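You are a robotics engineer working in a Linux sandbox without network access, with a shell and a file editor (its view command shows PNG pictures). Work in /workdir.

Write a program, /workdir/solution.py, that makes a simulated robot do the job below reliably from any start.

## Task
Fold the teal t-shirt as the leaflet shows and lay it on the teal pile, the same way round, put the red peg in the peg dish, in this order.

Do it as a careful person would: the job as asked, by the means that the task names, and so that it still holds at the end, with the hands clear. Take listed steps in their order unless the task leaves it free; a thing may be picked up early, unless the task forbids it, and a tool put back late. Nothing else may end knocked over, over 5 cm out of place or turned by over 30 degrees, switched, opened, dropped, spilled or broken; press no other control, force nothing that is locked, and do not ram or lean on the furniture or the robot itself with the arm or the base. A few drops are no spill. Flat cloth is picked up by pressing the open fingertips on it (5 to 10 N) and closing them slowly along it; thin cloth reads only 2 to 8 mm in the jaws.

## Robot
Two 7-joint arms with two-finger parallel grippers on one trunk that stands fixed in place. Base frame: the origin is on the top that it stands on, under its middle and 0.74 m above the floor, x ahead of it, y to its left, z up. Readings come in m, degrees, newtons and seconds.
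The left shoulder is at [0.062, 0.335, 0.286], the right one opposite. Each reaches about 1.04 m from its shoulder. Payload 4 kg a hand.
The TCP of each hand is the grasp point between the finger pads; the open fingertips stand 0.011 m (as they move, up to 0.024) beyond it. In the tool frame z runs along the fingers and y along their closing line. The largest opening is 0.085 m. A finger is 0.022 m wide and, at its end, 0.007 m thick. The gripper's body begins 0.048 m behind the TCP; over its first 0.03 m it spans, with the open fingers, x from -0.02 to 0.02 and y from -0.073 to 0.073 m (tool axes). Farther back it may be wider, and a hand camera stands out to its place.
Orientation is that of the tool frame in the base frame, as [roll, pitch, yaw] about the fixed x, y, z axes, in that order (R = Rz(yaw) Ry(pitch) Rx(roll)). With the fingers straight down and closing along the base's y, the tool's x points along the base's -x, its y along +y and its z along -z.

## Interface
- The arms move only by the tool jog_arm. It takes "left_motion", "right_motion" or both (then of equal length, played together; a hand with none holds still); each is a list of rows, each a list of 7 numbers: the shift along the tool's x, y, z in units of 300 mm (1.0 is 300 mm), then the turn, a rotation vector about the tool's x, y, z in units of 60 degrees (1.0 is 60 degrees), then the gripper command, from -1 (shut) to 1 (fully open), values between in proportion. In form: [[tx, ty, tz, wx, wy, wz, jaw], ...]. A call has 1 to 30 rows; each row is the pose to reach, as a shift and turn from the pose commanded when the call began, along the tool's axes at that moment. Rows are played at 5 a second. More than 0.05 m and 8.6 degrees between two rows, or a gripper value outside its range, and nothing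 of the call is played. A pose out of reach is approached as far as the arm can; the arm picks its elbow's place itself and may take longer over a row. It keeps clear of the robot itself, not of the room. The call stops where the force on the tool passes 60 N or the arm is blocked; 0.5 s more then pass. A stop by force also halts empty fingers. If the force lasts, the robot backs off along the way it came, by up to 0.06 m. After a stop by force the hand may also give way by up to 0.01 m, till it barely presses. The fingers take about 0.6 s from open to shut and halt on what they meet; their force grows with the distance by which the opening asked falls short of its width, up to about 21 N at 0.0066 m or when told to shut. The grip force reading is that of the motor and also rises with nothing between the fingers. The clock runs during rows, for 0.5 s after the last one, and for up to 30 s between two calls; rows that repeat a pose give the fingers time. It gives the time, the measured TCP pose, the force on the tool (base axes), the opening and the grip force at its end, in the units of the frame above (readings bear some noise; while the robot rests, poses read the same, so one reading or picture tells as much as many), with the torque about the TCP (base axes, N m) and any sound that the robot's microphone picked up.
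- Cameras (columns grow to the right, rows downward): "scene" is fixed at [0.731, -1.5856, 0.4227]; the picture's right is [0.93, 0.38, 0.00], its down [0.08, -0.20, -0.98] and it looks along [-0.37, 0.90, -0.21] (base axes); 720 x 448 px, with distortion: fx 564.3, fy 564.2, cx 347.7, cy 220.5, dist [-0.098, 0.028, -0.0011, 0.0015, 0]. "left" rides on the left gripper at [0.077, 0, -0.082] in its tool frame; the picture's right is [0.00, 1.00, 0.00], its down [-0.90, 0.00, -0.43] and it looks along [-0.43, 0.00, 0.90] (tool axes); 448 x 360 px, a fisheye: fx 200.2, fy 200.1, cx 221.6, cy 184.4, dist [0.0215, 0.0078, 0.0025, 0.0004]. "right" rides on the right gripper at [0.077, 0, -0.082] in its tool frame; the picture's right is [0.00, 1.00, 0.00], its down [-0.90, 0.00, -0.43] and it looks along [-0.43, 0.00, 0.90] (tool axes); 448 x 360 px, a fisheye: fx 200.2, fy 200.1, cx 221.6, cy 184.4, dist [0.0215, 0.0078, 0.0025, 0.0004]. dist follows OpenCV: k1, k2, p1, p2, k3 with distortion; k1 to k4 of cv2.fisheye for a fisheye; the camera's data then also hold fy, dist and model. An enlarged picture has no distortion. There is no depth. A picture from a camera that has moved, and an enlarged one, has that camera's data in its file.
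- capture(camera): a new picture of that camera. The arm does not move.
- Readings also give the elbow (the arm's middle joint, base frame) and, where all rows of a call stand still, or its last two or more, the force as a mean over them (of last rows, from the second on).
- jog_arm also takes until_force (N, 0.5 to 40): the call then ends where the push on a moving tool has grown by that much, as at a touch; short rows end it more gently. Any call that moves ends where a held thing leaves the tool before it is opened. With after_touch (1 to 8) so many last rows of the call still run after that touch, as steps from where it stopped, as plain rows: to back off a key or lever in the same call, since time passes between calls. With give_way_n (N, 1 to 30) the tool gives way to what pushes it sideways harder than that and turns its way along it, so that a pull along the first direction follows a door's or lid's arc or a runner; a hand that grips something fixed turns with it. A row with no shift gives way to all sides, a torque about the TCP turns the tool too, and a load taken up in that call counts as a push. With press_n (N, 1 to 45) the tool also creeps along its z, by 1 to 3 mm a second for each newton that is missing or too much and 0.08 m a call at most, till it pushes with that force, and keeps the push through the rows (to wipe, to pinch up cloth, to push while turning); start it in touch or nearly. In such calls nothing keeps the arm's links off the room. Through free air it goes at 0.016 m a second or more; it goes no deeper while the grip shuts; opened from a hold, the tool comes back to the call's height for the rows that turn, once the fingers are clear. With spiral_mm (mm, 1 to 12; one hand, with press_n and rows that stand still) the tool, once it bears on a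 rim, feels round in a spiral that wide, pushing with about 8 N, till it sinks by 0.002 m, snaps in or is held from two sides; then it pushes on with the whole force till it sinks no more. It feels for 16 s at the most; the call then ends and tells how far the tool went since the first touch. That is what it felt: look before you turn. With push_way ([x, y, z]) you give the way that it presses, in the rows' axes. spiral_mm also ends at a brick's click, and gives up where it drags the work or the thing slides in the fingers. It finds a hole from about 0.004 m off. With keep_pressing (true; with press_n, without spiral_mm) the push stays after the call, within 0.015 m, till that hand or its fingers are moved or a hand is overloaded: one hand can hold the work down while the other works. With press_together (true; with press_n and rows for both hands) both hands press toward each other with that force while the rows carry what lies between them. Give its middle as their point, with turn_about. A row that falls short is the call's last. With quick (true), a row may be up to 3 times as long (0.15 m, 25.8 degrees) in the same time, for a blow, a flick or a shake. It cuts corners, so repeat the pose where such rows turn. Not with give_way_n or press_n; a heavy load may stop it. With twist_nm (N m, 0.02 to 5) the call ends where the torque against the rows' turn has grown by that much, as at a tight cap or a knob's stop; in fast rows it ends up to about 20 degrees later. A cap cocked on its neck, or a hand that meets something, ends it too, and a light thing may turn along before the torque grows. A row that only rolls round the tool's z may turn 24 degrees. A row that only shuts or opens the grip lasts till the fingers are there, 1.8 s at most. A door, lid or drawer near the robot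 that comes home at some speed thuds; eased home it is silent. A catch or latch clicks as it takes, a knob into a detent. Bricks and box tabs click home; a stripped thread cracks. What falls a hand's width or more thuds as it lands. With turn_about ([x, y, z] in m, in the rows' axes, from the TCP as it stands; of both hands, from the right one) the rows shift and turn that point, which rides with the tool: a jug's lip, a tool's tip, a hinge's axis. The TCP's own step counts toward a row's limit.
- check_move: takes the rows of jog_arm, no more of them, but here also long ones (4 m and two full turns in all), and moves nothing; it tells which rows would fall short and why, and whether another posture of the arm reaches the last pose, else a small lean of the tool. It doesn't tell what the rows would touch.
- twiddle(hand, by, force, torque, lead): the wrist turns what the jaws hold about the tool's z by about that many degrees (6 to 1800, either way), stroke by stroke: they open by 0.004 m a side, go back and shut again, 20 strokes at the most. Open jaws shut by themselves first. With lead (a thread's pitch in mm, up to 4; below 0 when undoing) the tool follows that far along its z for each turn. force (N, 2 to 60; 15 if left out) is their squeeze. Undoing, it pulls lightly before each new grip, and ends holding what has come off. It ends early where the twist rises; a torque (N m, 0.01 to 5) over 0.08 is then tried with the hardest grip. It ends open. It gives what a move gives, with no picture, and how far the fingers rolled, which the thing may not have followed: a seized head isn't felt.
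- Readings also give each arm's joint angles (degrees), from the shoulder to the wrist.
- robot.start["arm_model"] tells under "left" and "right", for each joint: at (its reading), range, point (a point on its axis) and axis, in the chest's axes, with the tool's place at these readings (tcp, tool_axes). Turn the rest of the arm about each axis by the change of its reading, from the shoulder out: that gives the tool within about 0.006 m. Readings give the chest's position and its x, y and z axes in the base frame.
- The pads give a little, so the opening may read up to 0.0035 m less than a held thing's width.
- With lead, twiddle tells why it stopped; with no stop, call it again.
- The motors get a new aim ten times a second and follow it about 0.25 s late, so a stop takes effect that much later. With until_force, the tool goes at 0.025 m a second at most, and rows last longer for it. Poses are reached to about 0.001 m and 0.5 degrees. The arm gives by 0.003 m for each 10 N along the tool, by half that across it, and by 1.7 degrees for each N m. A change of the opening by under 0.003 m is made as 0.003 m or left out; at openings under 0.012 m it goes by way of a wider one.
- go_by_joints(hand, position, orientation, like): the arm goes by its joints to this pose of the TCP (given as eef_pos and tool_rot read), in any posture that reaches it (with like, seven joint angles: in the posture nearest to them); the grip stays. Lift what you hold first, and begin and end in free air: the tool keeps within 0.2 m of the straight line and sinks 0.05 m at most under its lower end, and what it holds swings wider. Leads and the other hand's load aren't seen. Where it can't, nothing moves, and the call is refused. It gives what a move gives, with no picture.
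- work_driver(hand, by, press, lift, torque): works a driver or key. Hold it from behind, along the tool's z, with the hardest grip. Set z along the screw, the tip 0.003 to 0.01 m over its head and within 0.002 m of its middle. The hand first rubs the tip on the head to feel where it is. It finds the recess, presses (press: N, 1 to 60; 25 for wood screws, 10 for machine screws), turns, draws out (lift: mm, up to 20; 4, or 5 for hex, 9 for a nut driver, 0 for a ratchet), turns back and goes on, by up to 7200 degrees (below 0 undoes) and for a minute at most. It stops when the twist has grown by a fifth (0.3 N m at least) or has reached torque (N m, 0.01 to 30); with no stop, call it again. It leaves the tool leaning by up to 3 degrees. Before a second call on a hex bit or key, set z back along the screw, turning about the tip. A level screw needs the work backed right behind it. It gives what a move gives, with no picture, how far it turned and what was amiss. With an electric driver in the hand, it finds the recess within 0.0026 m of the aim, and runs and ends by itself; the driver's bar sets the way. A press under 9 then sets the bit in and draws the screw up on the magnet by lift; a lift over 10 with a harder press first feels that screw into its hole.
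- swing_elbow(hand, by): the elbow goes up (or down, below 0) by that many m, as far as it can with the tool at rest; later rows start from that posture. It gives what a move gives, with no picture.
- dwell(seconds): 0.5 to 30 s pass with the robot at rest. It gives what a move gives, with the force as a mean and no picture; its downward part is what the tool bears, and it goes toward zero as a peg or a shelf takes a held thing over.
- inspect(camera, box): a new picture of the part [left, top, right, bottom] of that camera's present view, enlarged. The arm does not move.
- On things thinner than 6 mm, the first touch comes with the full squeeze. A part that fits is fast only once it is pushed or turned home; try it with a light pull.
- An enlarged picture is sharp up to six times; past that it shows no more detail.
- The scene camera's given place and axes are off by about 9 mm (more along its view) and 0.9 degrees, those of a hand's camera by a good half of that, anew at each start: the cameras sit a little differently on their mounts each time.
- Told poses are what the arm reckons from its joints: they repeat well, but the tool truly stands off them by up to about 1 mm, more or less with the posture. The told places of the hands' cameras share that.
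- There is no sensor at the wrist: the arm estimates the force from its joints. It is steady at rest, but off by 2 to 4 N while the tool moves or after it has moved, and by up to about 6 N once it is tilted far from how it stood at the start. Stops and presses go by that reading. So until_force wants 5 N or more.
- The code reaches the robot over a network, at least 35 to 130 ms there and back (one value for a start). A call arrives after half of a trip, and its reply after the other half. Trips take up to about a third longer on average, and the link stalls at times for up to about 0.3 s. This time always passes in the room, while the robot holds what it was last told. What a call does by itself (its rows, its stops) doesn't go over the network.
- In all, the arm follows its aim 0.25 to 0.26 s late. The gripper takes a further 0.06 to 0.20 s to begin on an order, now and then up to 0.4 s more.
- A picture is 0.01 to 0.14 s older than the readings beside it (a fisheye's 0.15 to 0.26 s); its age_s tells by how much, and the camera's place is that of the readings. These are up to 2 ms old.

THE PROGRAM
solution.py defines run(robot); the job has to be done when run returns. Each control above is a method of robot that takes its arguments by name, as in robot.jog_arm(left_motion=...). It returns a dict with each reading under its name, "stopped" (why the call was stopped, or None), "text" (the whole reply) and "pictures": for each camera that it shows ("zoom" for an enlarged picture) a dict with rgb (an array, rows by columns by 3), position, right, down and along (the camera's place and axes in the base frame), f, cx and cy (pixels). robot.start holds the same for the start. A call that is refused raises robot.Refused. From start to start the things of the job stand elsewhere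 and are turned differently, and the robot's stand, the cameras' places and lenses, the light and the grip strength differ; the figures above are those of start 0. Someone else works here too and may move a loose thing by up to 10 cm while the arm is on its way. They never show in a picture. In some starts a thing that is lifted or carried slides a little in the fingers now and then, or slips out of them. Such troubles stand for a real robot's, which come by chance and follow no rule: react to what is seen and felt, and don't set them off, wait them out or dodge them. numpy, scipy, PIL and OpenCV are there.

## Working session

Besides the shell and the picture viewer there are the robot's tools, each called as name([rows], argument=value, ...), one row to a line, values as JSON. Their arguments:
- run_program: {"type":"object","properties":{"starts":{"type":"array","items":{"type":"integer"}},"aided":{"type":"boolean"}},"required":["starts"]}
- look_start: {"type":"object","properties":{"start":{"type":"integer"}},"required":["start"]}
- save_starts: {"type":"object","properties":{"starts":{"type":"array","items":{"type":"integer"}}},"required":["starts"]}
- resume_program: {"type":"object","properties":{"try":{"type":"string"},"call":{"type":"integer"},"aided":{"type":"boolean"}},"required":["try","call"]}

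Start 0 reads:
time_s: 0.0
left_eef_pos: [0.5434, 0.0207, 0.3388]
left_tool_rot: [180.0, 0.0, 180.0]
left_ft_force: [0.0, 0.0, 0.0]
left_moment: [0.0, 0.0, 0.0]
left_width: 0.0851
left_gripper_force: 0.0
left_joint angles: [24.2, 40.0, -22.1, 45.0, 14.1, 96.9, 140.3]
left_elbow: [0.3081, 0.225, 0.61]
right_eef_pos: [0.5525, -0.4526, 0.2427]
right_tool_rot: [180.0, 0.0, -180.0]
right_ft_force: [0.0, 0.0, 0.0]
right_moment: [0.0, 0.0, 0.0]
right_width: 0.0851
right_gripper_force: 0.1
right_joint angles: [14.9, 36.0, 51.3, 79.7, -28.0, 77.5, -143.0]
right_elbow: [0.305, -0.2731, 0.6229]
chest position: [-0.0, -0.0002, 0.2858]
chest axes: [[1.0, -0.0002, 0.0], [0.0002, 1.0, 0.0], [0.0, 0.0, 1.0]]
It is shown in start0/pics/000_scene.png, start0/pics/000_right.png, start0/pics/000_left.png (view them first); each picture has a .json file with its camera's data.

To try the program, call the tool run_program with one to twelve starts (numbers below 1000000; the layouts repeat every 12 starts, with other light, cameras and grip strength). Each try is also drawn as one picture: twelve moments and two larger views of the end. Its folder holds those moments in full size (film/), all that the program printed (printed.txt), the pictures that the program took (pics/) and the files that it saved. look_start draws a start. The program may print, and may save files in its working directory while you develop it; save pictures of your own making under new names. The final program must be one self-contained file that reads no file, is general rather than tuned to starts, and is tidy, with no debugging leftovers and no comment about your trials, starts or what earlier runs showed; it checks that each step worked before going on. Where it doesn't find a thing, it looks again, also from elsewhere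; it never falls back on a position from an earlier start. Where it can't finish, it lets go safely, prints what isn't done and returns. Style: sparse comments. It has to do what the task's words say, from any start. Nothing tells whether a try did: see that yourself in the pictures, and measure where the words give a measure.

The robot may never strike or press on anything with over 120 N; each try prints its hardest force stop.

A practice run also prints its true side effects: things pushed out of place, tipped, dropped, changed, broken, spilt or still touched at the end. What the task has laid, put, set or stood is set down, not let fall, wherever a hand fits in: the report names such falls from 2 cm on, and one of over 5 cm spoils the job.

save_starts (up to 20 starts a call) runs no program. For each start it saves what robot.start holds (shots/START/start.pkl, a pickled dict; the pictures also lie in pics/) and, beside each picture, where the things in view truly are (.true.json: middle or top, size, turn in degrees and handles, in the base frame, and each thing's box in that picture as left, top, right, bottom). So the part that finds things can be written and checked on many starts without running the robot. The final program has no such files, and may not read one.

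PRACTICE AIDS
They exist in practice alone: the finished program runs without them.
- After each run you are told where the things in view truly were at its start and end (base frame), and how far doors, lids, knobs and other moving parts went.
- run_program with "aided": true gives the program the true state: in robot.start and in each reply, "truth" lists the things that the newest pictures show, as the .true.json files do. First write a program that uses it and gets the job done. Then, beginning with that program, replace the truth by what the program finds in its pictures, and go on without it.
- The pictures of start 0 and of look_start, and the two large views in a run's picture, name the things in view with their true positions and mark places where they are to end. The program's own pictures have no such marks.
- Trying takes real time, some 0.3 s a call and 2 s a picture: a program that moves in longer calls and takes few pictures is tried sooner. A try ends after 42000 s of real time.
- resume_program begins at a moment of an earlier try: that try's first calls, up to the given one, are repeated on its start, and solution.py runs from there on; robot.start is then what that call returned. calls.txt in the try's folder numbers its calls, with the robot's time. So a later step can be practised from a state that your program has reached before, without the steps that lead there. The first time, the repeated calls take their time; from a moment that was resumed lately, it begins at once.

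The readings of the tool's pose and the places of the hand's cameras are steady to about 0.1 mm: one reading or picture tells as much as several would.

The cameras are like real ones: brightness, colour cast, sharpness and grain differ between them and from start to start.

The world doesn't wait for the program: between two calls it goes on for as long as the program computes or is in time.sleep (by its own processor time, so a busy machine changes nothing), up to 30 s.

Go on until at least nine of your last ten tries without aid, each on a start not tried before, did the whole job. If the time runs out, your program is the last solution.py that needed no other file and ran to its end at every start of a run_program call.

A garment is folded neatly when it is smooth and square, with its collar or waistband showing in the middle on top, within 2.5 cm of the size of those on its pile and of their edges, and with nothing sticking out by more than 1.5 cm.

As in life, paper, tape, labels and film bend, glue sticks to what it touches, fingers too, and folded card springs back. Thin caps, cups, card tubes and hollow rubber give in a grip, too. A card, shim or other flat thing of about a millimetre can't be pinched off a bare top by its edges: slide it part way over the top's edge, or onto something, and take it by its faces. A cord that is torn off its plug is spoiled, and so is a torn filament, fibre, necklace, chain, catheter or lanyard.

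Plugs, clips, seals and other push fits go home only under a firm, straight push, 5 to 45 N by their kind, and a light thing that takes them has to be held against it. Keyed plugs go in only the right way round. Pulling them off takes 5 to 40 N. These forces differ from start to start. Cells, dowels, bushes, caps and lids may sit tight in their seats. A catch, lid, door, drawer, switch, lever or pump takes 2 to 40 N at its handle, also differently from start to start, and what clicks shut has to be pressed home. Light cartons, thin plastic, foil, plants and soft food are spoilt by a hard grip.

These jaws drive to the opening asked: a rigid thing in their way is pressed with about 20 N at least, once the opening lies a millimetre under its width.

```bash
cd /workdir; ls -laR . | head -50; cat start0/pics/*.json; nproc; free -g
```

```text
.:
total 16
drwxr-xr-x  4 agent agent 4096 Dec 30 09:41 .
drwxr-xr-x 22 root  root  4096 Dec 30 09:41 ..
drwxr-xr-x  2 agent agent 4096 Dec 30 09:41 pics
drwxr-xr-x  3 agent agent 4096 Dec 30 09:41 start0

./pics:
total 8
drwxr-xr-x 2 agent agent 4096 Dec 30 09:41 .
drwxr-xr-x 4 agent agent 4096 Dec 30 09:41 ..

./start0:
total 12
drwxr-xr-x 3 agent agent 4096 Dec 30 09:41 .
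drwxr-xr-x 4 agent agent 4096 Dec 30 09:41 ..
drwxr-xr-x 2 agent agent 4096 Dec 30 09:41 pics

./start0/pics:
total 912
drwxr-xr-x 2 agent agent   4096 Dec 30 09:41 .
drwxr-xr-x 3 agent agent   4096 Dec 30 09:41 ..
-rw-r--r-- 1 agent agent    272 Jan  1  1970 000_left.json
-rw-r--r-- 1 agent agent 225770 Jan  1  1970 000_left.png
-rw-r--r-- 1 agent agent    269 Jan  1  1970 000_right.json
-rw-r--r-- 1 agent agent 209189 Jan  1  1970 000_right.png
-rw-r--r-- 1 agent agent    271 Jan  1  1970 000_scene.json
-rw-r--r-- 1 agent agent 469673 Jan  1  1970 000_scene.png
{"position": [0.4669, 0.0204, 0.4198], "right": [0.0025, 1.0, -0.0003], "down": [0.9027, -0.0021, 0.4304], "along": [0.4304, -0.0013, -0.9027], "f": 200.2, "cx": 221.6, "cy": 184.4, "fy": 200.1, "dist": [0.0215, 0.0078, 0.0025, 0.0004], "model": "fisheye", "age_s": 0.227}{"position": [0.4759, -0.4527, 0.3242], "right": [0.0021, 1.0, -0.0009], "down": [0.9029, -0.0016, 0.43], "along": [0.43, -0.0017, -0.9029], "f": 200.2, "cx": 221.6, "cy": 184.4, "fy": 200.1, "dist": [0.0215, 0.0078, 0.0025, 0.0004], "model": "fisheye", "age_s": 0.168}{"position": [0.731, -1.5856, 0.4227], "right": [0.9254, 0.3789, 0.0], "down": [0.081, -0.1979, -0.9769], "along": [-0.3702, 0.904, -0.2139], "f": 564.3, "cx": 347.7, "cy": 220.5, "fy": 564.2, "dist": [-0.098, 0.028, -0.0011, 0.0015, 0], "model": "radial", "age_s": 0.07}2
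               total        used        free      shared  buff/cache   available
Mem:               3           0           3           0           0           3
Swap:              0           0           0
```

View /workdir/start0/pics/000_scene.png

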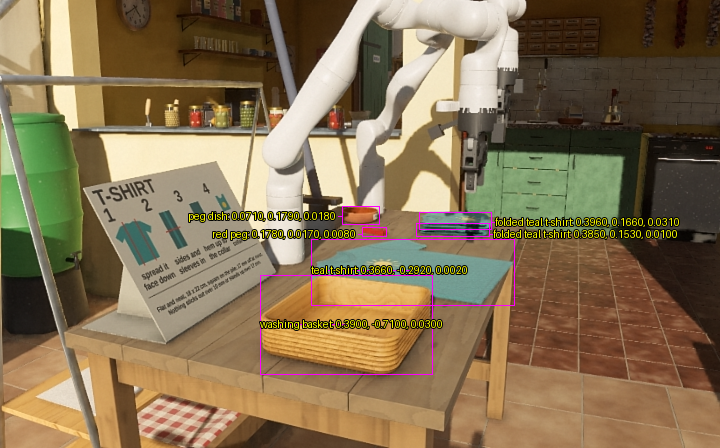

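View /workdir/start0/pics/000_left.png

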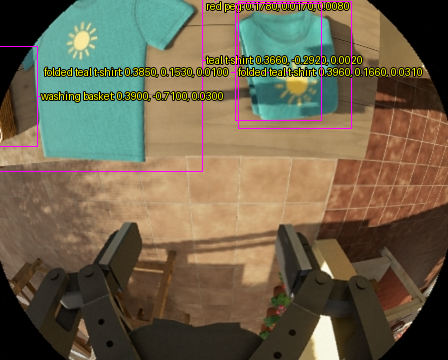

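View /workdir/start0/pics/000_right.png

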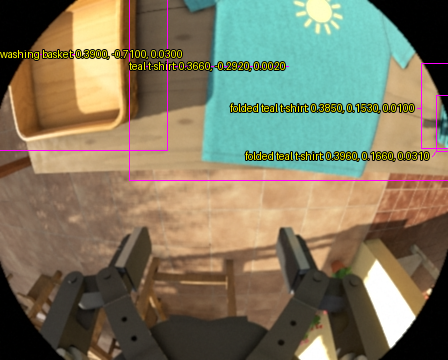

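save_starts(starts=[0,1,2,3,4,5,6,7,8,9,10,11])

```text
shots/0: start.pkl, pics/000_scene.true.json, pics/000_right.true.json, pics/000_left.true.json
shots/1: start.pkl, pics/000_scene.true.json, pics/000_right.true.json, pics/000_left.true.json
shots/2: start.pkl, pics/000_scene.true.json, pics/000_right.true.json, pics/000_left.true.json
shots/3: start.pkl, pics/000_scene.true.json, pics/000_right.true.json, pics/000_left.true.json
shots/4: start.pkl, pics/000_scene.true.json, pics/000_right.true.json, pics/000_left.true.json
shots/5: start.pkl, pics/000_scene.true.json, pics/000_right.true.json, pics/000_left.true.json
shots/6: start.pkl, pics/000_scene.true.json, pics/000_right.true.json, pics/000_left.true.json
shots/7: start.pkl, pics/000_scene.true.json, pics/000_right.true.json, pics/000_left.true.json
shots/8: start.pkl, pics/000_scene.true.json, pics/000_right.true.json, pics/000_left.true.json
shots/9: start.pkl, pics/000_scene.true.json, pics/000_right.true.json, pics/000_left.true.json
shots/10: start.pkl, pics/000_scene.true.json, pics/000_right.true.json, pics/000_left.true.json
shots/11: start.pkl, pics/000_scene.true.json, pics/000_right.true.json, pics/000_left.true.json
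```

look_start(start=1)

```text
time_s: 0.0
left_eef_pos: [0.5421, 0.0261, 0.3282]
left_tool_rot: [-179.9, 0.0, 179.8]
left_ft_force: [0.0, 0.0, 0.0]
left_moment: [0.0, 0.0, 0.0]
left_width: 0.0851
left_gripper_force: 0.0
left_joint angles: [24.7, 38.7, -18.1, 48.8, 11.2, 93.8, 141.9]
left_elbow: [0.3001, 0.2259, 0.615]
right_eef_pos: [0.5148, -0.4035, 0.3054]
right_tool_rot: [-180.0, 0.0, 180.0]
right_ft_force: [0.0, 0.0, 0.0]
right_moment: [0.0, 0.0, 0.0]
right_width: 0.0851
right_gripper_force: 0.0
right_joint angles: [28.7, 29.7, 62.9, 81.7, -26.3, 84.4, -146.3]
right_elbow: [0.2509, -0.236, 0.649]
chest position: [-0.0, -0.0, 0.2859]
chest axes: [[1.0, -0.0002, 0.0], [0.0002, 1.0, 0.0], [0.0, 0.0, 1.0]]
pictures: runs/002_start1/pics/000_scene.png, runs/002_start1/pics/000_right.png, runs/002_start1/pics/000_left.png
```

```bash
cd /workdir; ls shots/0 shots/0/pics; cat shots/0/pics/000_scene.true.json; echo; python3 -c "
import pickle
d=pickle.load(open('shots/0/start.pkl','rb'))
for k,v in d.items():
    if k=='pictures':
        for c,p in v.items(): print(c,{a:(b if a!='rgb' else b.shape) for a,b in p.items()})
    else: print(k,':',v)
"; python3 -c "import cv2,scipy,numpy,sys;print(cv2.__version__,scipy.__version__,numpy.__version__,sys.version)"; pip list 2>/dev/null
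```

```text
shots/0:
pics
start.pkl

shots/0/pics:
000_left.json
000_left.png
000_left.true.json
000_right.json
000_right.png
000_right.true.json
000_scene.json
000_scene.png
000_scene.true.json
{"time_s": 0.0, "things": [{"name": "teal t-shirt", "centre": [0.366, -0.292, 0.002], "corners": [[0.612, -0.149, -0.001], [0.275, -0.031, 0.003], [0.228, -0.533, 0.003], [0.581, -0.48, 0.002]], "top_z": 0.008, "own_corners": [[0.581, -0.48, 0.002], [0.612, -0.149, -0.001], [0.275, -0.031, 0.003], [0.228, -0.533, 0.003]], "lies_open": 1.0, "neck": [0.164, -0.273, 0.002], "box": [311, 239, 514, 305]}, {"name": "red peg", "centre": [0.178, 0.017, 0.008], "size": [0.08, 0.02, 0.016], "yaw": 166.0, "tilt": 0, "foot_top_z": [0.0, 0.016], "box": [362, 227, 386, 236]}, {"name": "peg dish", "centre": [0.071, 0.179, 0.018], "size": [0.124, 0.118, 0.036], "yaw": 102.0, "tilt": 0, "foot_top_z": [0.0, 0.036], "box": [342, 206, 379, 224]}, {"name": "folded teal t-shirt", "centre": [0.396, 0.166, 0.031], "size": [0.189, 0.229, 0.021], "yaw": 101.0, "tilt": 0, "foot_top_z": [0.021, 0.042], "box": [419, 212, 491, 229]}, {"name": "washing basket", "centre": [0.39, -0.71, 0.03], "size": [0.25, 0.23, 0.06], "yaw": 90.0, "tilt": 0, "foot_top_z": [0.0, 0.06], "box": [260, 275, 432, 374]}, {"name": "folded teal t-shirt", "centre": [0.385, 0.153, 0.01], "size": [0.189, 0.229, 0.021], "yaw": 99.0, "tilt": 0, "foot_top_z": [-0.002, 0.022], "box": [416, 223, 489, 236]}]}
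stopped : None
text : time_s: 0.0
left_eef_pos: [0.5434, 0.0207, 0.3388]
left_tool_rot: [180.0, 0.0, 180.0]
left_ft_force: [0.0, 0.0, 0.0]
left_moment: [0.0, 0.0, 0.0]
left_width: 0.0851
left_gripper_force: 0.0
left_joint angles: [24.2, 40.0, -22.1, 45.0, 14.1, 96.9, 140.3]
left_elbow: [0.3081, 0.225, 0.61]
right_eef_pos: [0.5525, -0.4526, 0.2427]
right_tool_rot: [180.0, 0.0, -180.0]
right_ft_force: [0.0, 0.0, 0.0]
right_moment: [0.0, 0.0, 0.0]
right_width: 0.0851
right_gripper_force: 0.1
right_joint angles: [14.9, 36.0, 51.3, 79.7, -28.0, 77.5, -143.0]
right_elbow: [0.305, -0.2731, 0.6229]
chest position: [-0.0, -0.0002, 0.2858]
chest axes: [[1.0, -0.0002, 0.0], [0.0002, 1.0, 0.0], [0.0, 0.0, 1.0]]
time_s : 0.0
left_eef_pos : [0.5434, 0.0207, 0.3388]
left_tool_rot : [180.0, 0.0, 180.0]
left_ft_force : [0.0, 0.0, 0.0]
left_moment : [0.0, 0.0, 0.0]
left_width : 0.0851
left_gripper_force : 0.0
left_joint angles : [24.2, 40.0, -22.1, 45.0, 14.1, 96.9, 140.3]
left_elbow : [0.3081, 0.225, 0.61]
right_eef_pos : [0.5525, -0.4526, 0.2427]
right_tool_rot : [180.0, 0.0, -180.0]
right_ft_force : [0.0, 0.0, 0.0]
right_moment : [0.0, 0.0, 0.0]
right_width : 0.0851
right_gripper_force : 0.1
right_joint angles : [14.9, 36.0, 51.3, 79.7, -28.0, 77.5, -143.0]
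right_elbow : [0.305, -0.2731, 0.6229]
chest position : [-0.0, -0.0002, 0.2858]
chest axes : [[1.0, -0.0002, 0.0], [0.0002, 1.0, 0.0], [0.0, 0.0, 1.0]]
scene {'position': array([ 0.731 , -1.5856,  0.4227]), 'right': array([0.9254, 0.3789, 0.    ]), 'down': array([ 0.081 , -0.1979, -0.9769]), 'along': array([-0.3702,  0.904 , -0.2139]), 'f': 564.3, 'cx': 347.7, 'cy': 220.5, 'fy': 564.2, 'dist': array([-0.098 ,  0.028 , -0.0011,  0.0015,  0.    ]), 'model': 'radial', 'age_s': 0.07, 'rgb': (448, 720, 3)}
right {'position': array([ 0.4759, -0.4527,  0.3242]), 'right': array([ 2.1e-03,  1.0e+00, -9.0e-04]), 'down': array([ 0.9029, -0.0016,  0.43  ]), 'along': array([ 0.43  , -0.0017, -0.9029]), 'f': 200.2, 'cx': 221.6, 'cy': 184.4, 'fy': 200.1, 'dist': array([0.0215, 0.0078, 0.0025, 0.0004]), 'model': 'fisheye', 'age_s': 0.168, 'rgb': (360, 448, 3)}
left {'position': array([0.4669, 0.0204, 0.4198]), 'right': array([ 2.5e-03,  1.0e+00, -3.0e-04]), 'down': array([ 0.9027, -0.0021,  0.4304]), 'along': array([ 0.4304, -0.0013, -0.9027]), 'f': 200.2, 'cx': 221.6, 'cy': 184.4, 'fy': 200.1, 'dist': array([0.0215, 0.0078, 0.0025, 0.0004]), 'model': 'fisheye', 'age_s': 0.227, 'rgb': (360, 448, 3)}
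arm_model : {'left': {'at': [24.17, 40.04, -22.14, 45.04, 14.12, 96.87, 140.27], 'range': [[-175.0, 175.0], [-126.0, 126.0], [-175.0, 175.0], [2.0, 145.0], [-175.0, 175.0], [-117.0, 117.0], [-175.0, 175.0]], 'point': [[0.06, 0.33, -0.1283], [0.0622, 0.3349, 0.0], [0.1883, 0.2853, 0.1611], [0.3077, 0.2252, 0.3237], [0.4627, 0.0883, 0.3501], [0.5434, 0.0209, 0.3628], [0.5432, 0.0207, 0.1953]], 'axis': [[0.0, 0.0, -1.0], [0.4095, 0.9123, 0.0], [0.5869, -0.2634, 0.7656], [0.6425, 0.7269, -0.2425], [0.7633, -0.6349, 0.1194], [0.6395, 0.7688, -0.0002], [-0.0004, 0.0, -1.0]], 'slides': [False, False, False, False, False, False, False], 'tcp': [0.5432, 0.0208, 0.0533], 'tool_axes': [[-1.0, 0.0004, 0.0004], [0.0004, 1.0, 0.0], [-0.0004, 0.0, -1.0]]}, 'right': {'at': [14.89, 35.98, 51.31, 79.72, -27.99, 77.49, -143.03], 'range': [[-175.0, 175.0], [-126.0, 126.0], [-175.0, 175.0], [2.0, 145.0], [-175.0, 175.0], [-117.0, 117.0], [-175.0, 175.0]], 'point': [[0.06, -0.33, -0.1283], [0.0614, -0.3352, 0.0], [0.1825, -0.3096, 0.1703], [0.3048, -0.273, 0.3376], [0.4701, -0.3905, 0.2895], [0.5528, -0.4526, 0.2665], [0.5528, -0.4525, 0.099]], 'axis': [[0.0, 0.0, 1.0], [-0.2569, 0.9664, 0.0], [-0.5677, -0.1509, -0.8092], [0.4498, 0.7664, -0.4585], [-0.7797, 0.5874, 0.2169], [0.6016, 0.7988, -0.0005], [0.0007, 0.0002, 1.0]], 'slides': [False, False, False, False, False, False, False], 'tcp': [0.5527, -0.4525, -0.043], 'tool_axes': [[-1.0, 0.0002, 0.0007], [0.0002, 1.0, -0.0002], [-0.0007, -0.0002, -1.0]]}}
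4.12.0 1.16.1 2.3.5 3.13.15 (main, Aug  5 2026, 12:25:43) [GCC 15.3.0]
```

```bash
cd /workdir; python3 -c "
import pickle,json,numpy as np,cv2
ims=[]
for s in range(12):
    d=pickle.load(open(f'shots/{s}/start.pkl','rb'))
    ims.append(d['pictures']['scene']['rgb'][...,::-1])
    print(s, d['left_eef_pos'],d['right_eef_pos'], d['pictures']['scene']['position'])
    for t in json.load(open(f'shots/{s}/pics/000_scene.true.json')): print('   ',t)
for k in range(2):
    cv2.imwrite(f'pics/sc{k}.png',np.vstack([np.hstack(ims[6*k+2*i:6*k+2*i+2]) for i in range(3)]))
"
```

```text
0 [0.5434, 0.0207, 0.3388] [0.5525, -0.4526, 0.2427] [ 0.731  -1.5856  0.4227]
    time_s
    things
1 [0.5421, 0.0261, 0.3282] [0.5148, -0.4035, 0.3054] [ 0.8055 -1.1285  0.5042]
    time_s
    things
2 [0.3751, 0.0257, 0.2639] [0.5148, -0.4431, 0.2366] [0.8149 0.5537 0.5331]
    time_s
    things
3 [0.5433, -0.011, 0.3324] [0.4609, -0.48, 0.3303] [ 0.4512 -1.2745  0.4854]
    time_s
    things
4 [0.5391, -0.069, 0.3179] [0.464, -0.5935, 0.2944] [0.9674 0.5238 0.3456]
    time_s
    things
5 [0.457, 0.0556, 0.2515] [0.4527, -0.4945, 0.2398] [1.0789 0.8057 0.4821]
    time_s
    things
6 [0.3693, 0.0725, 0.3382] [0.4871, -0.3086, 0.2827] [0.8338 0.649  0.4404]
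    time_s
    things
7 [0.4584, 0.0337, 0.2581] [0.438, -0.3941, 0.2876] [ 0.6355 -1.4891  0.5582]
    time_s
    things
8 [0.5413, -0.0503, 0.3256] [0.4603, -0.4141, 0.269] [ 0.5624 -1.2317  0.5598]
    time_s
    things
9 [0.5422, -0.0285, 0.3324] [0.4677, -0.4002, 0.2535] [0.9563 0.4601 0.3363]
    time_s
    things
10 [0.5431, -0.0176, 0.3035] [0.4885, -0.474, 0.2624] [0.9182 0.9576 0.4215]
    time_s
    things
11 [0.5432, -0.0199, 0.3065] [0.4245, -0.4613, 0.2763] [1.0413 0.8715 0.3691]
    time_s
    things
```

```bash
cd /workdir; python3 -c "
import pickle,json,numpy as np,cv2
for s in range(12):
    print(s)
    T={}
    for c in ['scene','left','right']:
      for t in json.load(open(f'shots/{s}/pics/000_{c}.true.json'))['things']:
        t.pop('box'); T[t['name']+str(t['centre'])]=t
    for k in sorted(T): 
        t=T[k]; t.pop('corners',None); t.pop('tilt',None); print('   ',*t.values())
"
```

```text
0Traceback (most recent call last):
  File "<string>", line 8, in <module>
    t.pop('box'); T[t['name']+str(t['centre'])]=t
    ~~~~~^^^^^^^
KeyError: 'box'
```

View /workdir/pics/sc0.png

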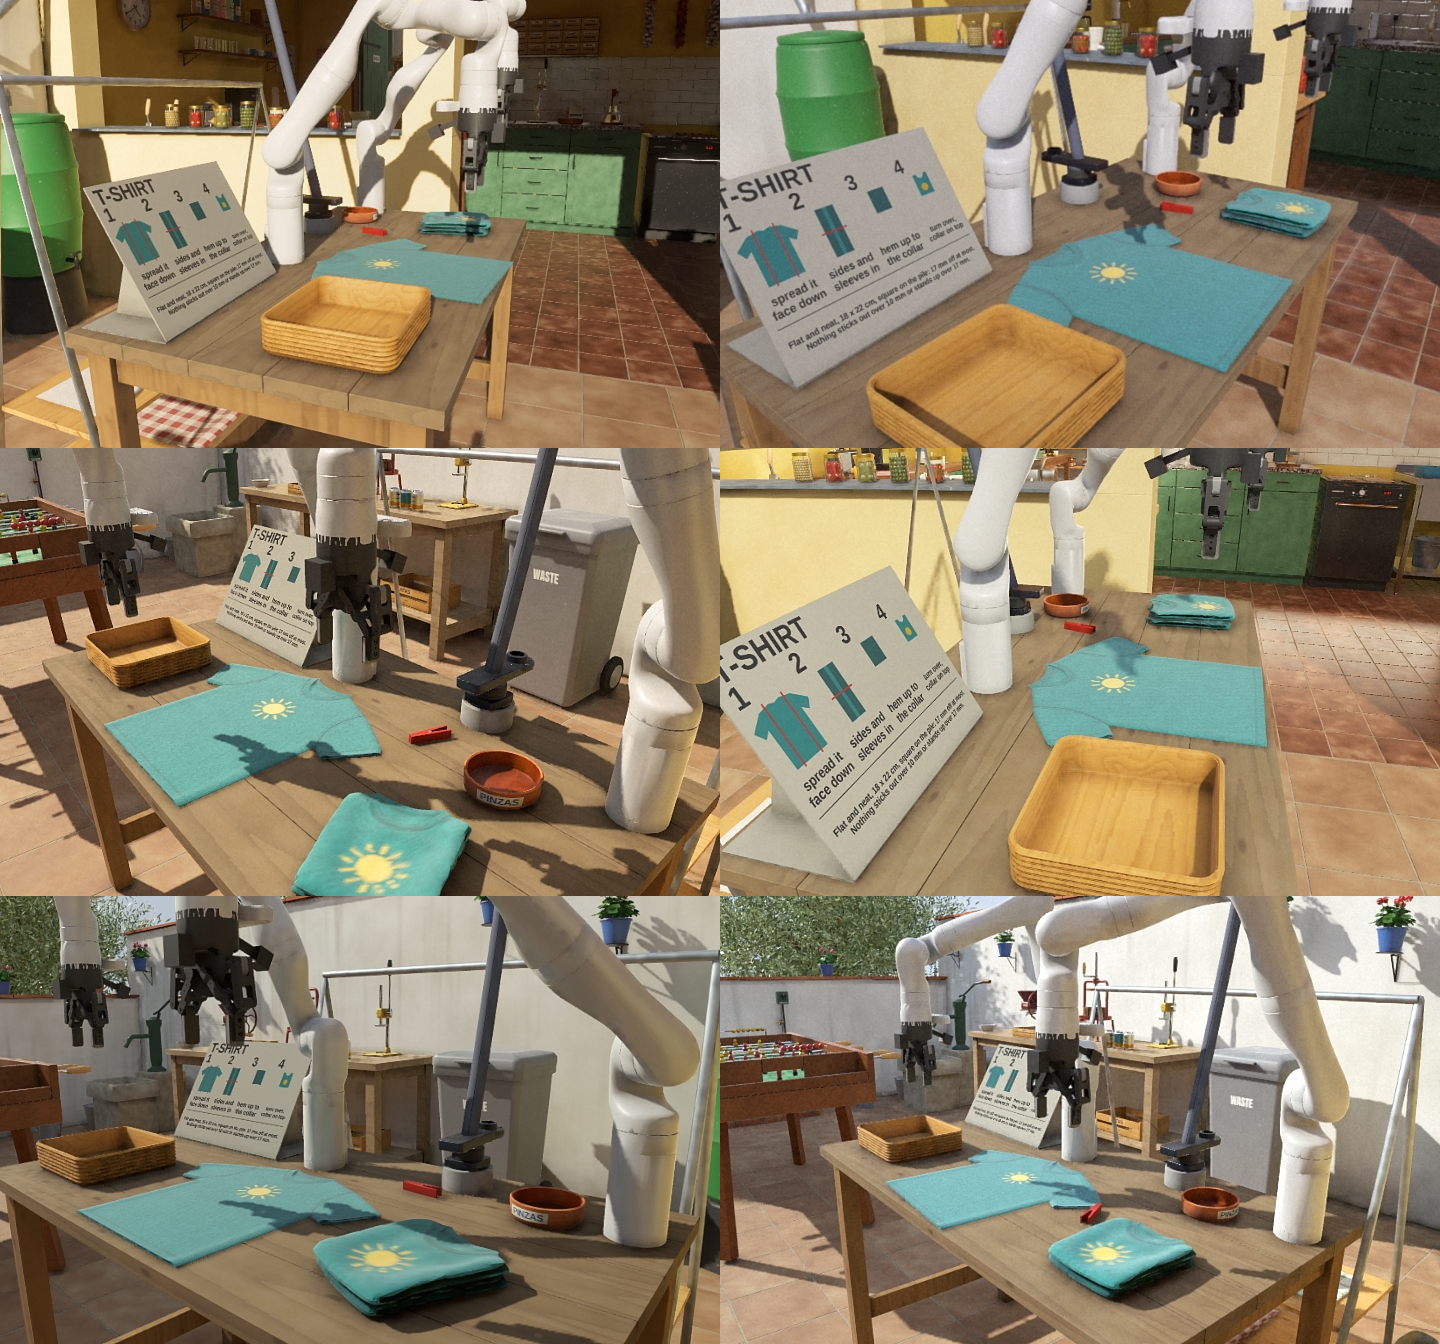

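View /workdir/pics/sc1.png

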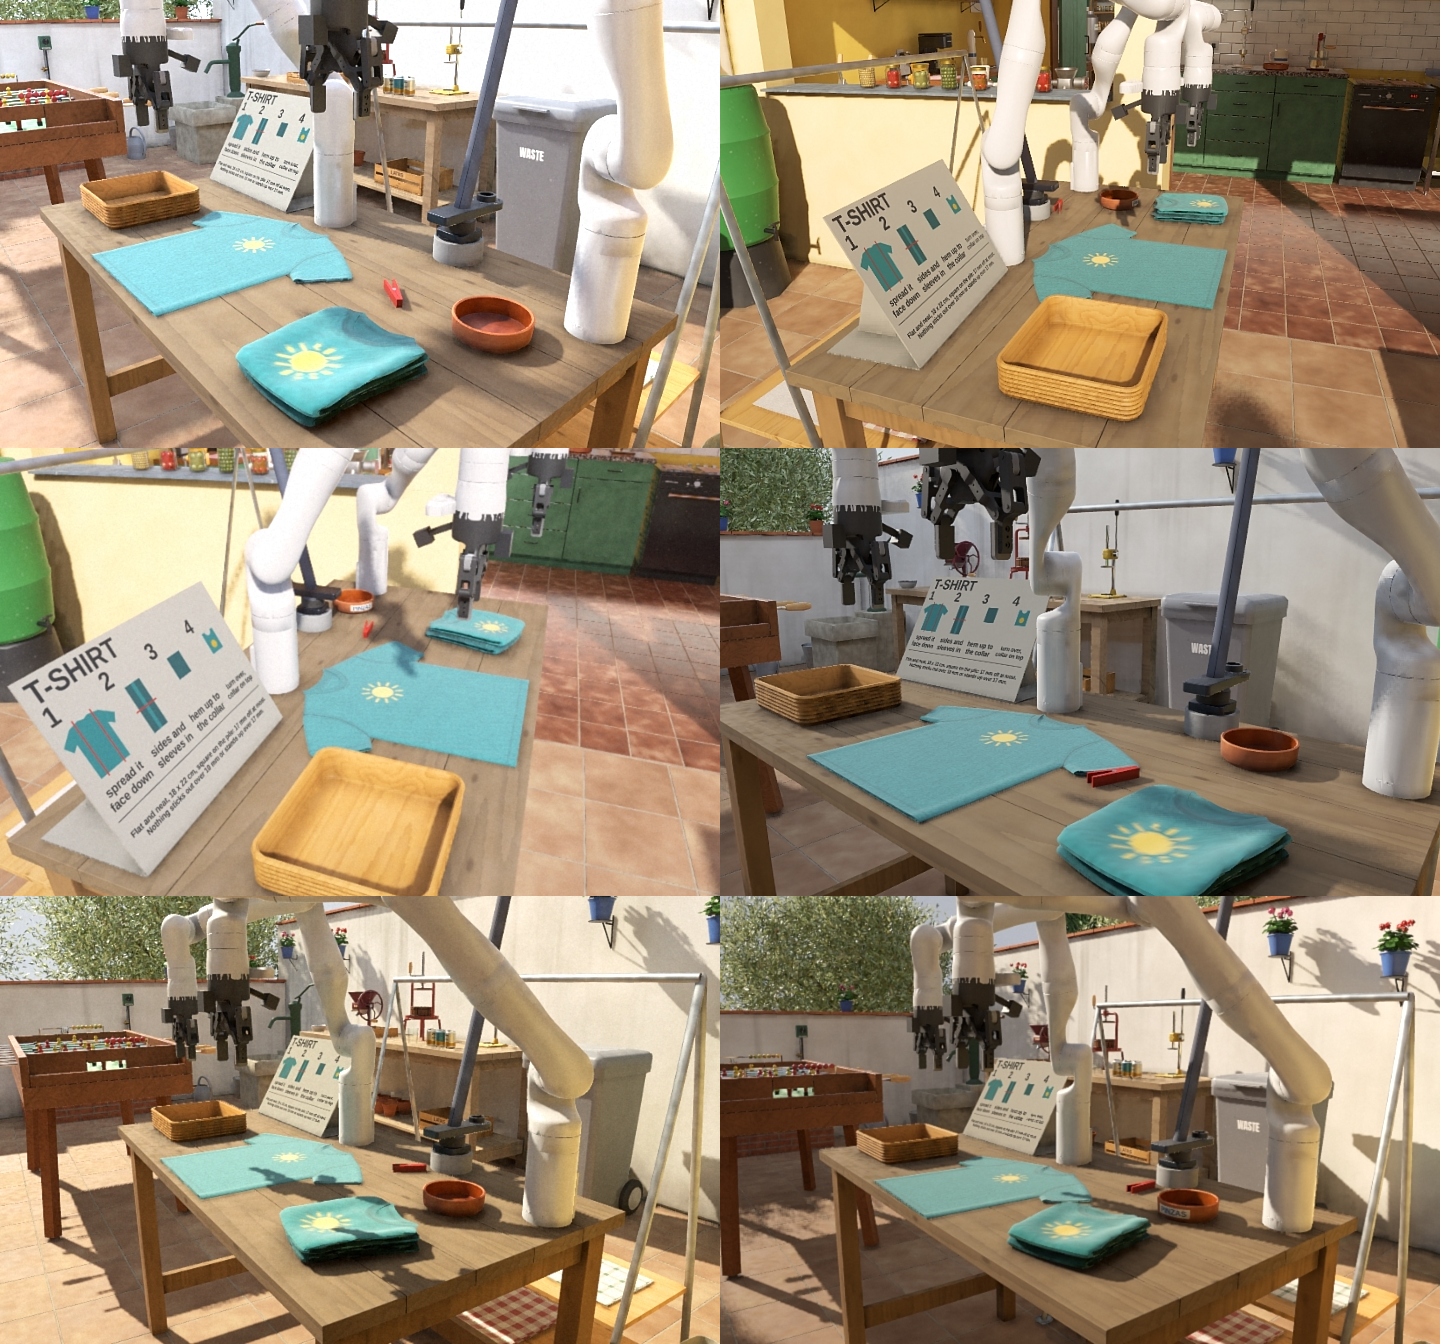

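```bash
cd /workdir; python3 -c "
import pickle,json,numpy as np,cv2
for s in range(12):
    print(s)
    T={}
    for c in ['scene','left','right']:
      for t in json.load(open(f'shots/{s}/pics/000_{c}.true.json'))['things']:
        t.pop('box',None); T[t['name']+str(t['centre'])]=t
    for k in sorted(T): 
        t=T[k]; t.pop('corners',None); t.pop('tilt',None); print('   ',*t.values())
"
cat > solution.py <<'E'
import numpy as np
def run(robot):
    r=robot.inspect(camera="scene", box=[0,120,290,430])
    print(r["text"])
    r=robot.inspect(camera="scene", box=[300,170,560,320])
    print(r["text"])
    r=robot.inspect(camera="scene", box=[410,130,530,200])
    print(dir(robot))
E
```

```text
0
    folded teal t-shirt [0.385, 0.153, 0.01] [0.189, 0.229, 0.021] 99.0 [-0.002, 0.022]
    folded teal t-shirt [0.396, 0.166, 0.031] [0.189, 0.229, 0.021] 101.0 [0.021, 0.042]
    peg dish [0.071, 0.179, 0.018] [0.124, 0.118, 0.036] 102.0 [0.0, 0.036]
    red peg [0.178, 0.017, 0.008] [0.08, 0.02, 0.016] 166.0 [0.0, 0.016]
    teal t-shirt [0.366, -0.292, 0.002] 0.008 [[0.581, -0.48, 0.002], [0.612, -0.149, -0.001], [0.275, -0.031, 0.003], [0.228, -0.533, 0.003]] 1.0 [0.164, -0.273, 0.002]
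    washing basket [0.39, -0.71, 0.03] [0.25, 0.23, 0.06] 90.0 [0.0, 0.06]
1
    folded teal t-shirt [0.449, 0.151, 0.01] [0.189, 0.229, 0.021] 87.0 [-0.002, 0.022]
    folded teal t-shirt [0.459, 0.154, 0.031] [0.189, 0.229, 0.021] 90.0 [0.021, 0.042]
    peg dish [0.181, 0.198, 0.018] [0.124, 0.118, 0.036] -110.0 [0.0, 0.036]
    red peg [0.248, 0.06, 0.008] [0.08, 0.02, 0.016] 9.0 [0.0, 0.016]
    teal t-shirt [0.36, -0.309, 0.002] 0.008 [[0.593, -0.473, 0.002], [0.59, -0.14, 0.002], [0.243, -0.058, 0.003], [0.248, -0.563, 0.003]] 1.0 [0.157, -0.311, 0.002]
    washing basket [0.39, -0.71, 0.03] [0.25, 0.23, 0.06] 90.0 [0.0, 0.06]
2
    folded teal t-shirt [0.413, 0.154, 0.01] [0.189, 0.229, 0.021] 113.0 [-0.002, 0.022]
    folded teal t-shirt [0.42, 0.159, 0.031] [0.189, 0.229, 0.021] 116.0 [0.021, 0.042]
    peg dish [0.163, 0.155, 0.018] [0.124, 0.118, 0.036] 121.0 [0.0, 0.036]
    red peg [0.135, -0.026, 0.008] [0.08, 0.02, 0.016] -19.0 [0.0, 0.016]
    teal t-shirt [0.35, -0.302, 0.002] 0.008 [[0.584, -0.465, 0.002], [0.578, -0.132, 0.002], [0.231, -0.052, 0.003], [0.239, -0.556, 0.003]] 1.0 [0.147, -0.306, 0.002]
    washing basket [0.39, -0.71, 0.03] [0.25, 0.23, 0.06] 90.0 [0.0, 0.06]
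3
    folded teal t-shirt [0.417, 0.182, 0.01] [0.189, 0.229, 0.021] 92.0 [-0.002, 0.022]
    folded teal t-shirt [0.429, 0.189, 0.031] [0.189, 0.229, 0.021] 95.0 [0.021, 0.042]
    peg dish [0.098, 0.151, 0.018] [0.124, 0.118, 0.036] 89.0 [0.0, 0.036]
    red peg [0.165, 0.018, 0.008] [0.08, 0.02, 0.016] 167.0 [0.0, 0.016]
    teal t-shirt [0.358, -0.275, 0.002] 0.009 [[0.583, -0.45, 0.002], [0.595, -0.117, 0.002], [0.253, -0.019, 0.002], [0.234, -0.523, 0.003]] 1.0 [0.155, -0.267, 0.002]
    washing basket [0.39, -0.71, 0.03] [0.25, 0.23, 0.06] 90.0 [0.0, 0.06]
4
    folded teal t-shirt [0.378, 0.125, 0.01] [0.189, 0.229, 0.021] 66.0 [-0.002, 0.022]
    folded teal t-shirt [0.387, 0.129, 0.031] [0.189, 0.229, 0.021] 68.0 [0.021, 0.042]
    peg dish [0.068, 0.19, 0.018] [0.124, 0.118, 0.036] 79.0 [0.0, 0.036]
    red peg [0.086, -0.051, 0.008] [0.08, 0.02, 0.016] -90.0 [0.0, 0.016]
    teal t-shirt [0.345, -0.292, 0.002] 0.008 [[0.574, -0.461, 0.002], [0.578, -0.128, 0.002], [0.233, -0.038, 0.003], [0.227, -0.543, 0.003]] 1.0 [0.142, -0.289, 0.002]
    washing basket [0.39, -0.71, 0.03] [0.25, 0.23, 0.06] 90.0 [0.0, 0.06]
5
    folded teal t-shirt [0.403, 0.183, 0.01] [0.189, 0.229, 0.021] 88.0 [-0.002, 0.022]
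    folded teal t-shirt [0.413, 0.186, 0.031] [0.189, 0.229, 0.021] 90.0 [0.021, 0.042]
    peg dish [0.103, 0.147, 0.018] [0.124, 0.118, 0.036] 175.0 [0.0, 0.036]
    red peg [0.313, 0.0, 0.008] [0.08, 0.02, 0.016] -156.0 [0.0, 0.016]
    teal t-shirt [0.352, -0.29, 0.002] 0.008 [[0.571, -0.472, 0.002], [0.594, -0.139, 0.002], [0.255, -0.03, 0.003], [0.22, -0.534, 0.003]] 1.0 [0.149, -0.276, 0.002]
    washing basket [0.39, -0.71, 0.03] [0.25, 0.23, 0.06] 90.0 [0.0, 0.06]
6
    folded teal t-shirt [0.433, 0.152, 0.01] [0.189, 0.229, 0.021] 91.0 [-0.002, 0.022]
    folded teal t-shirt [0.445, 0.158, 0.031] [0.189, 0.229, 0.021] 93.0 [0.021, 0.042]
    peg dish [0.199, 0.234, 0.018] [0.124, 0.118, 0.036] -22.0 [0.0, 0.036]
    red peg [0.225, 0.048, 0.008] [0.08, 0.02, 0.016] 59.0 [0.0, 0.016]
    teal t-shirt [0.35, -0.308, 0.002] 0.009 [[0.585, -0.47, 0.002], [0.578, -0.137, 0.002], [0.23, -0.058, 0.003], [0.24, -0.563, 0.003]] 1.0 [0.147, -0.312, 0.002]
7
    folded teal t-shirt [0.435, 0.153, 0.01] [0.189, 0.229, 0.021] 95.0 [-0.002, 0.022]
    folded teal t-shirt [0.446, 0.162, 0.031] [0.189, 0.229, 0.021] 98.0 [0.021, 0.042]
    peg dish [0.22, 0.175, 0.018] [0.124, 0.118, 0.036] 90.0 [0.0, 0.036]
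    red peg [0.047, 0.095, 0.008] [0.08, 0.02, 0.016] 101.0 [0.0, 0.016]
    teal t-shirt [0.345, -0.269, 0.002] 0.008 [[0.574, -0.439, 0.002], [0.579, -0.106, 0.002], [0.234, -0.015, 0.003], [0.226, -0.519, 0.003]] 1.0 [0.142, -0.266, 0.002]
    washing basket [0.39, -0.71, 0.03] [0.25, 0.23, 0.06] 90.0 [0.0, 0.06]
8
    folded teal t-shirt [0.412, 0.088, 0.01] [0.189, 0.229, 0.021] 73.0 [-0.002, 0.022]
    folded teal t-shirt [0.421, 0.088, 0.031] [0.189, 0.229, 0.021] 76.0 [0.021, 0.042]
    peg dish [0.055, 0.164, 0.018] [0.124, 0.118, 0.036] 47.0 [0.0, 0.036]
    red peg [0.152, 0.009, 0.008] [0.08, 0.02, 0.016] -81.0 [0.0, 0.016]
    teal t-shirt [0.344, -0.289, 0.002] 0.009 [[0.576, -0.455, 0.002], [0.575, -0.122, 0.002], [0.229, -0.037, 0.003], [0.229, -0.542, 0.003]] 1.0 [0.141, -0.289, 0.002]
    washing basket [0.39, -0.71, 0.03] [0.25, 0.23, 0.06] 90.0 [0.0, 0.06]
9
    folded teal t-shirt [0.43, 0.181, 0.01] [0.189, 0.229, 0.021] 81.0 [-0.002, 0.022]
    folded teal t-shirt [0.44, 0.178, 0.031] [0.189, 0.229, 0.021] 84.0 [0.021, 0.042]
    peg dish [0.086, 0.128, 0.018] [0.124, 0.118, 0.036] -4.0 [0.0, 0.036]
    red peg [0.307, -0.002, 0.008] [0.08, 0.02, 0.016] 155.0 [0.0, 0.016]
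    teal t-shirt [0.344, -0.261, 0.002] 0.009 [[0.571, -0.433, 0.002], [0.579, -0.1, 0.002], [0.235, -0.006, 0.003], [0.223, -0.51, 0.003]] 1.0 [0.141, -0.256, 0.002]
    washing basket [0.39, -0.71, 0.03] [0.25, 0.23, 0.06] 90.0 [0.0, 0.06]
10
    folded teal t-shirt [0.413, 0.195, 0.01] [0.189, 0.229, 0.021] 74.0 [-0.002, 0.022]
    folded teal t-shirt [0.423, 0.194, 0.031] [0.189, 0.229, 0.021] 77.0 [0.021, 0.042]
    peg dish [0.17, 0.187, 0.018] [0.124, 0.118, 0.036] -64.0 [0.0, 0.036]
    red peg [0.097, -0.041, 0.008] [0.08, 0.02, 0.016] 148.0 [0.0, 0.016]
    teal t-shirt [0.35, -0.287, 0.002] 0.008 [[0.58, -0.455, 0.002], [0.583, -0.123, 0.002], [0.237, -0.034, 0.003], [0.233, -0.538, 0.003]] 1.0 [0.147, -0.285, 0.002]
    washing basket [0.39, -0.71, 0.03] [0.25, 0.23, 0.06] 90.0 [0.0, 0.06]
11
    folded teal t-shirt [0.423, 0.14, 0.01] [0.189, 0.229, 0.021] 104.0 [-0.002, 0.022]
    folded teal t-shirt [0.433, 0.152, 0.031] [0.189, 0.229, 0.021] 107.0 [0.021, 0.042]
    peg dish [0.166, 0.169, 0.018] [0.124, 0.118, 0.036] 99.0 [0.0, 0.036]
    red peg [0.109, -0.014, 0.008] [0.08, 0.02, 0.016] 178.0 [0.0, 0.016]
    teal t-shirt [0.363, -0.275, 0.002] 0.008 [[0.588, -0.45, 0.002], [0.6, -0.117, 0.002], [0.258, -0.019, 0.003], [0.239, -0.523, 0.003]] 1.0 [0.16, -0.267, 0.002]
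    washing basket [0.39, -0.71, 0.03] [0.25, 0.23, 0.06] 90.0 [0.0, 0.06]
```

run_program(starts=[3], aided=true)

```text
start 3: the program ran to its end; ended at 0 s after 3 calls; force stops 0; side effects: none; picture: runs/003_start3/film.png
truly, at the start (base frame, m): teal t-shirt middle [0.358, -0.275, 0.002], its own corners (two of the hem, then the upper outer ends) [[0.583, -0.45, 0.002], [0.595, -0.117, 0.002], [0.253, -0.019, 0.002], [0.234, -0.523, 0.003]], the middle of its top edge [0.155, -0.267, 0.002], 100% lying open; red peg middle [0.165, 0.018, 0.008], turned 167.0 degrees; peg dish middle [0.098, 0.151, 0.018], turned 89.0 degrees; folded teal t-shirt middle [0.429, 0.189, 0.031], turned 95.0 degrees; washing basket middle [0.39, -0.71, 0.03], turned 90.0 degrees; folded teal t-shirt middle [0.417, 0.182, 0.01], turned 92.0 degrees
truly, at the end (base frame, m): teal t-shirt middle [0.358, -0.275, 0.002], its own corners (two of the hem, then the upper outer ends) [[0.583, -0.45, 0.002], [0.595, -0.117, 0.002], [0.253, -0.019, 0.002], [0.234, -0.523, 0.003]], the middle of its top edge [0.155, -0.267, 0.002], 100% lying open; red peg middle [0.165, 0.018, 0.008], turned 167.0 degrees; peg dish middle [0.098, 0.151, 0.018], turned 89.0 degrees; folded teal t-shirt middle [0.429, 0.189, 0.031], turned 95.0 degrees; washing basket middle [0.39, -0.71, 0.03], turned 90.0 degrees; folded teal t-shirt middle [0.417, 0.182, 0.01], turned 92.0 degrees
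1.38 times; it has an f, cx and cy of its own
2.73 times; it has an f, cx and cy of its own
['Refused', '__class__', '__delattr__', '__dict__', '__dir__', '__doc__', '__eq__', '__firstlineno__', '__format__', '__ge__', '__getattr__', '__getattribute__', '__getstate__', '__gt__', '__hash__', '__init__', '__init_subclass__', '__le__', '__lt__', '__module__', '__ne__', '__new__', '__reduce__', '__reduce_ex__', '__repr__', '__setattr__', '__sizeof__', '__static_attributes__', '__str__', '__subclasshook__', '__weakref__', '_answer', '_n', 'start']
```

```bash
cd /workdir; ls -R runs/003_start3; cat runs/003_start3/calls.txt; cat runs/003_start3/pics/001*json
```

```text
runs/003_start3:
calls.txt
film
film.png
pics
printed.txt
solution.py

runs/003_start3/film:
00_0s.png
01_0s.png
02_0s.png
03_0s.png
04_0s.png
05_0s.png
06_0s.png
07_0s.png
08_0s.png
09_0s.png
10_0s.png
11_0s.png

runs/003_start3/pics:
000_left.json
000_left.png
000_right.json
000_right.png
000_scene.json
000_scene.png
001_zoom.json
001_zoom.png
002_zoom.json
002_zoom.png
003_zoom.json
003_zoom.png
1 0.1 s inspect
2 0.1 s inspect
3 0.2 s inspect
{"position": [0.4512, -1.2745, 0.4854], "right": [0.9717, 0.2361, 0.0], "down": [0.0944, -0.3885, -0.9166], "along": [-0.2164, 0.8907, -0.3998], "f": 780.5, "cx": 545.4, "cy": 144.3, "age_s": 0.104}
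```

View /workdir/runs/003_start3/film.png

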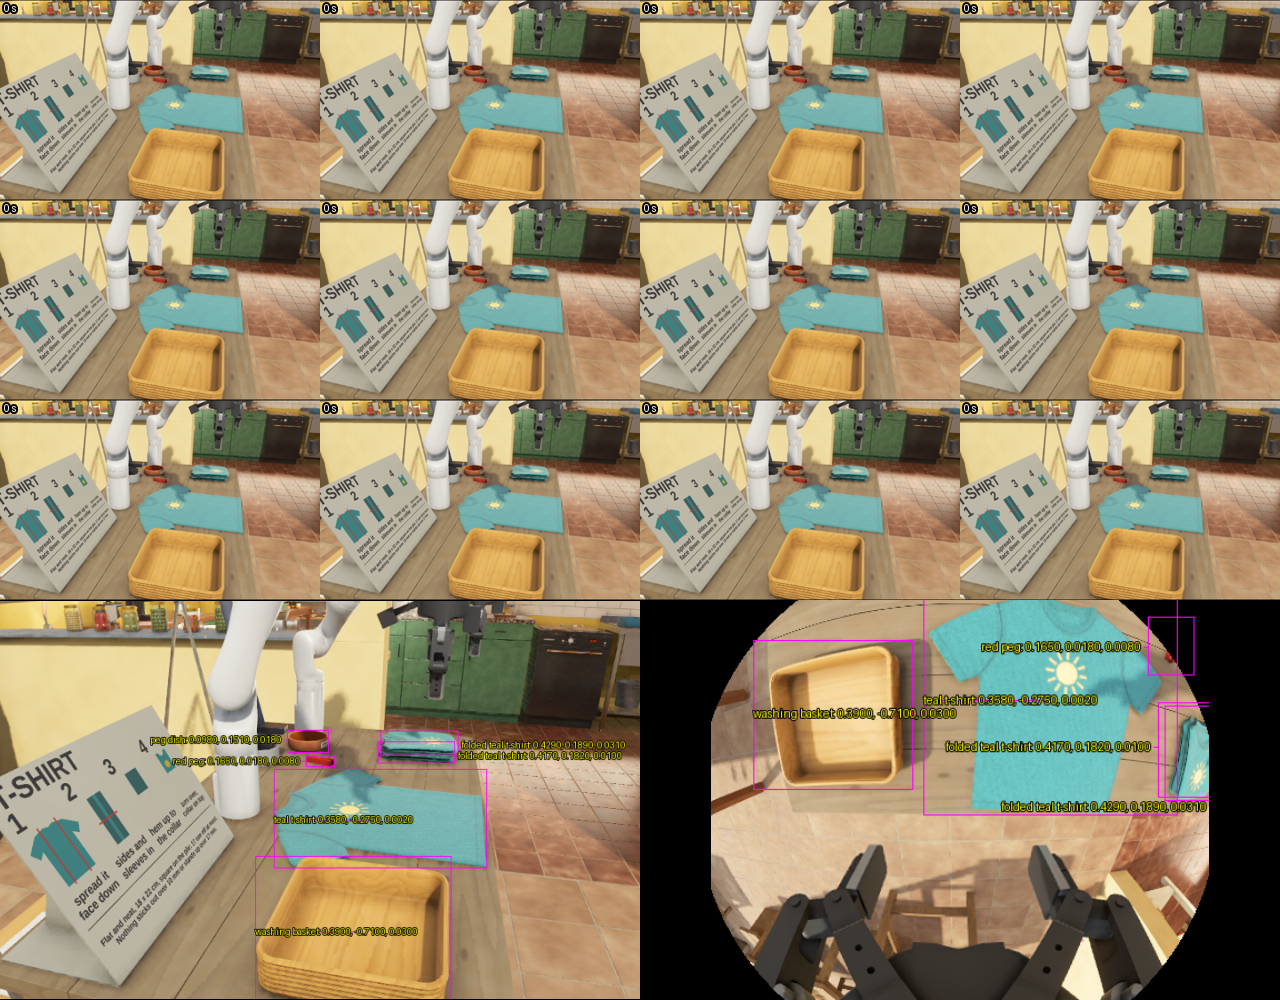

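```bash
cd /workdir; cat > solution.py <<'E'
import numpy as np
def run(robot):
    for b in ([0,130,130,260],[110,110,270,250],[40,230,200,400],[130,190,270,340]):
        r=robot.inspect(camera="scene", box=b)
        print(r["text"])
    r=robot.inspect(camera="scene", box=[410,130,530,200])
E
```

```text
(no output)
```

run_program(starts=[3])

```text
start 3: the program ran to its end; ended at 0 s after 5 calls; force stops 0; side effects: none; picture: runs/004_start3/film.png
truly, at the start (base frame, m): teal t-shirt middle [0.358, -0.275, 0.002], its own corners (two of the hem, then the upper outer ends) [[0.583, -0.45, 0.002], [0.595, -0.117, 0.002], [0.253, -0.019, 0.002], [0.234, -0.523, 0.003]], the middle of its top edge [0.155, -0.267, 0.002], 100% lying open; red peg middle [0.165, 0.018, 0.008], turned 167.0 degrees; peg dish middle [0.098, 0.151, 0.018], turned 89.0 degrees; folded teal t-shirt middle [0.429, 0.189, 0.031], turned 95.0 degrees; washing basket middle [0.39, -0.71, 0.03], turned 90.0 degrees; folded teal t-shirt middle [0.417, 0.182, 0.01], turned 92.0 degrees
truly, at the end (base frame, m): teal t-shirt middle [0.358, -0.275, 0.002], its own corners (two of the hem, then the upper outer ends) [[0.583, -0.45, 0.002], [0.595, -0.117, 0.002], [0.253, -0.019, 0.002], [0.234, -0.523, 0.003]], the middle of its top edge [0.155, -0.267, 0.002], 100% lying open; red peg middle [0.165, 0.018, 0.008], turned 167.0 degrees; peg dish middle [0.098, 0.151, 0.018], turned 89.0 degrees; folded teal t-shirt middle [0.429, 0.189, 0.031], turned 95.0 degrees; washing basket middle [0.39, -0.71, 0.03], turned 90.0 degrees; folded teal t-shirt middle [0.417, 0.182, 0.01], turned 92.0 degrees
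3.33 times; it has an f, cx and cy of its own
3.15 times; it has an f, cx and cy of its own
2.53 times; it has an f, cx and cy of its own
2.94 times; it has an f, cx and cy of its own
```

```bash
cd /workdir; python3 -c "
import cv2,glob,numpy as np
fs=sorted(glob.glob('runs/004*/pics/*zoom.png'))
ims=[cv2.imread(f) for f in fs]
print([i.shape for i in ims])
H=max(i.shape[0] for i in ims);W=max(i.shape[1] for i in ims)
ims=[cv2.copyMakeBorder(i,0,H-i.shape[0],0,W-i.shape[1],0) for i in ims]
ims.append(ims[0]*0)
cv2.imwrite('pics/z.png',np.vstack([np.hstack(ims[:3]),np.hstack(ims[3:])]))
"
```

```text
[(450, 720, 3), (450, 720, 3), (450, 720, 3), (450, 720, 3), (450, 720, 3)]
```

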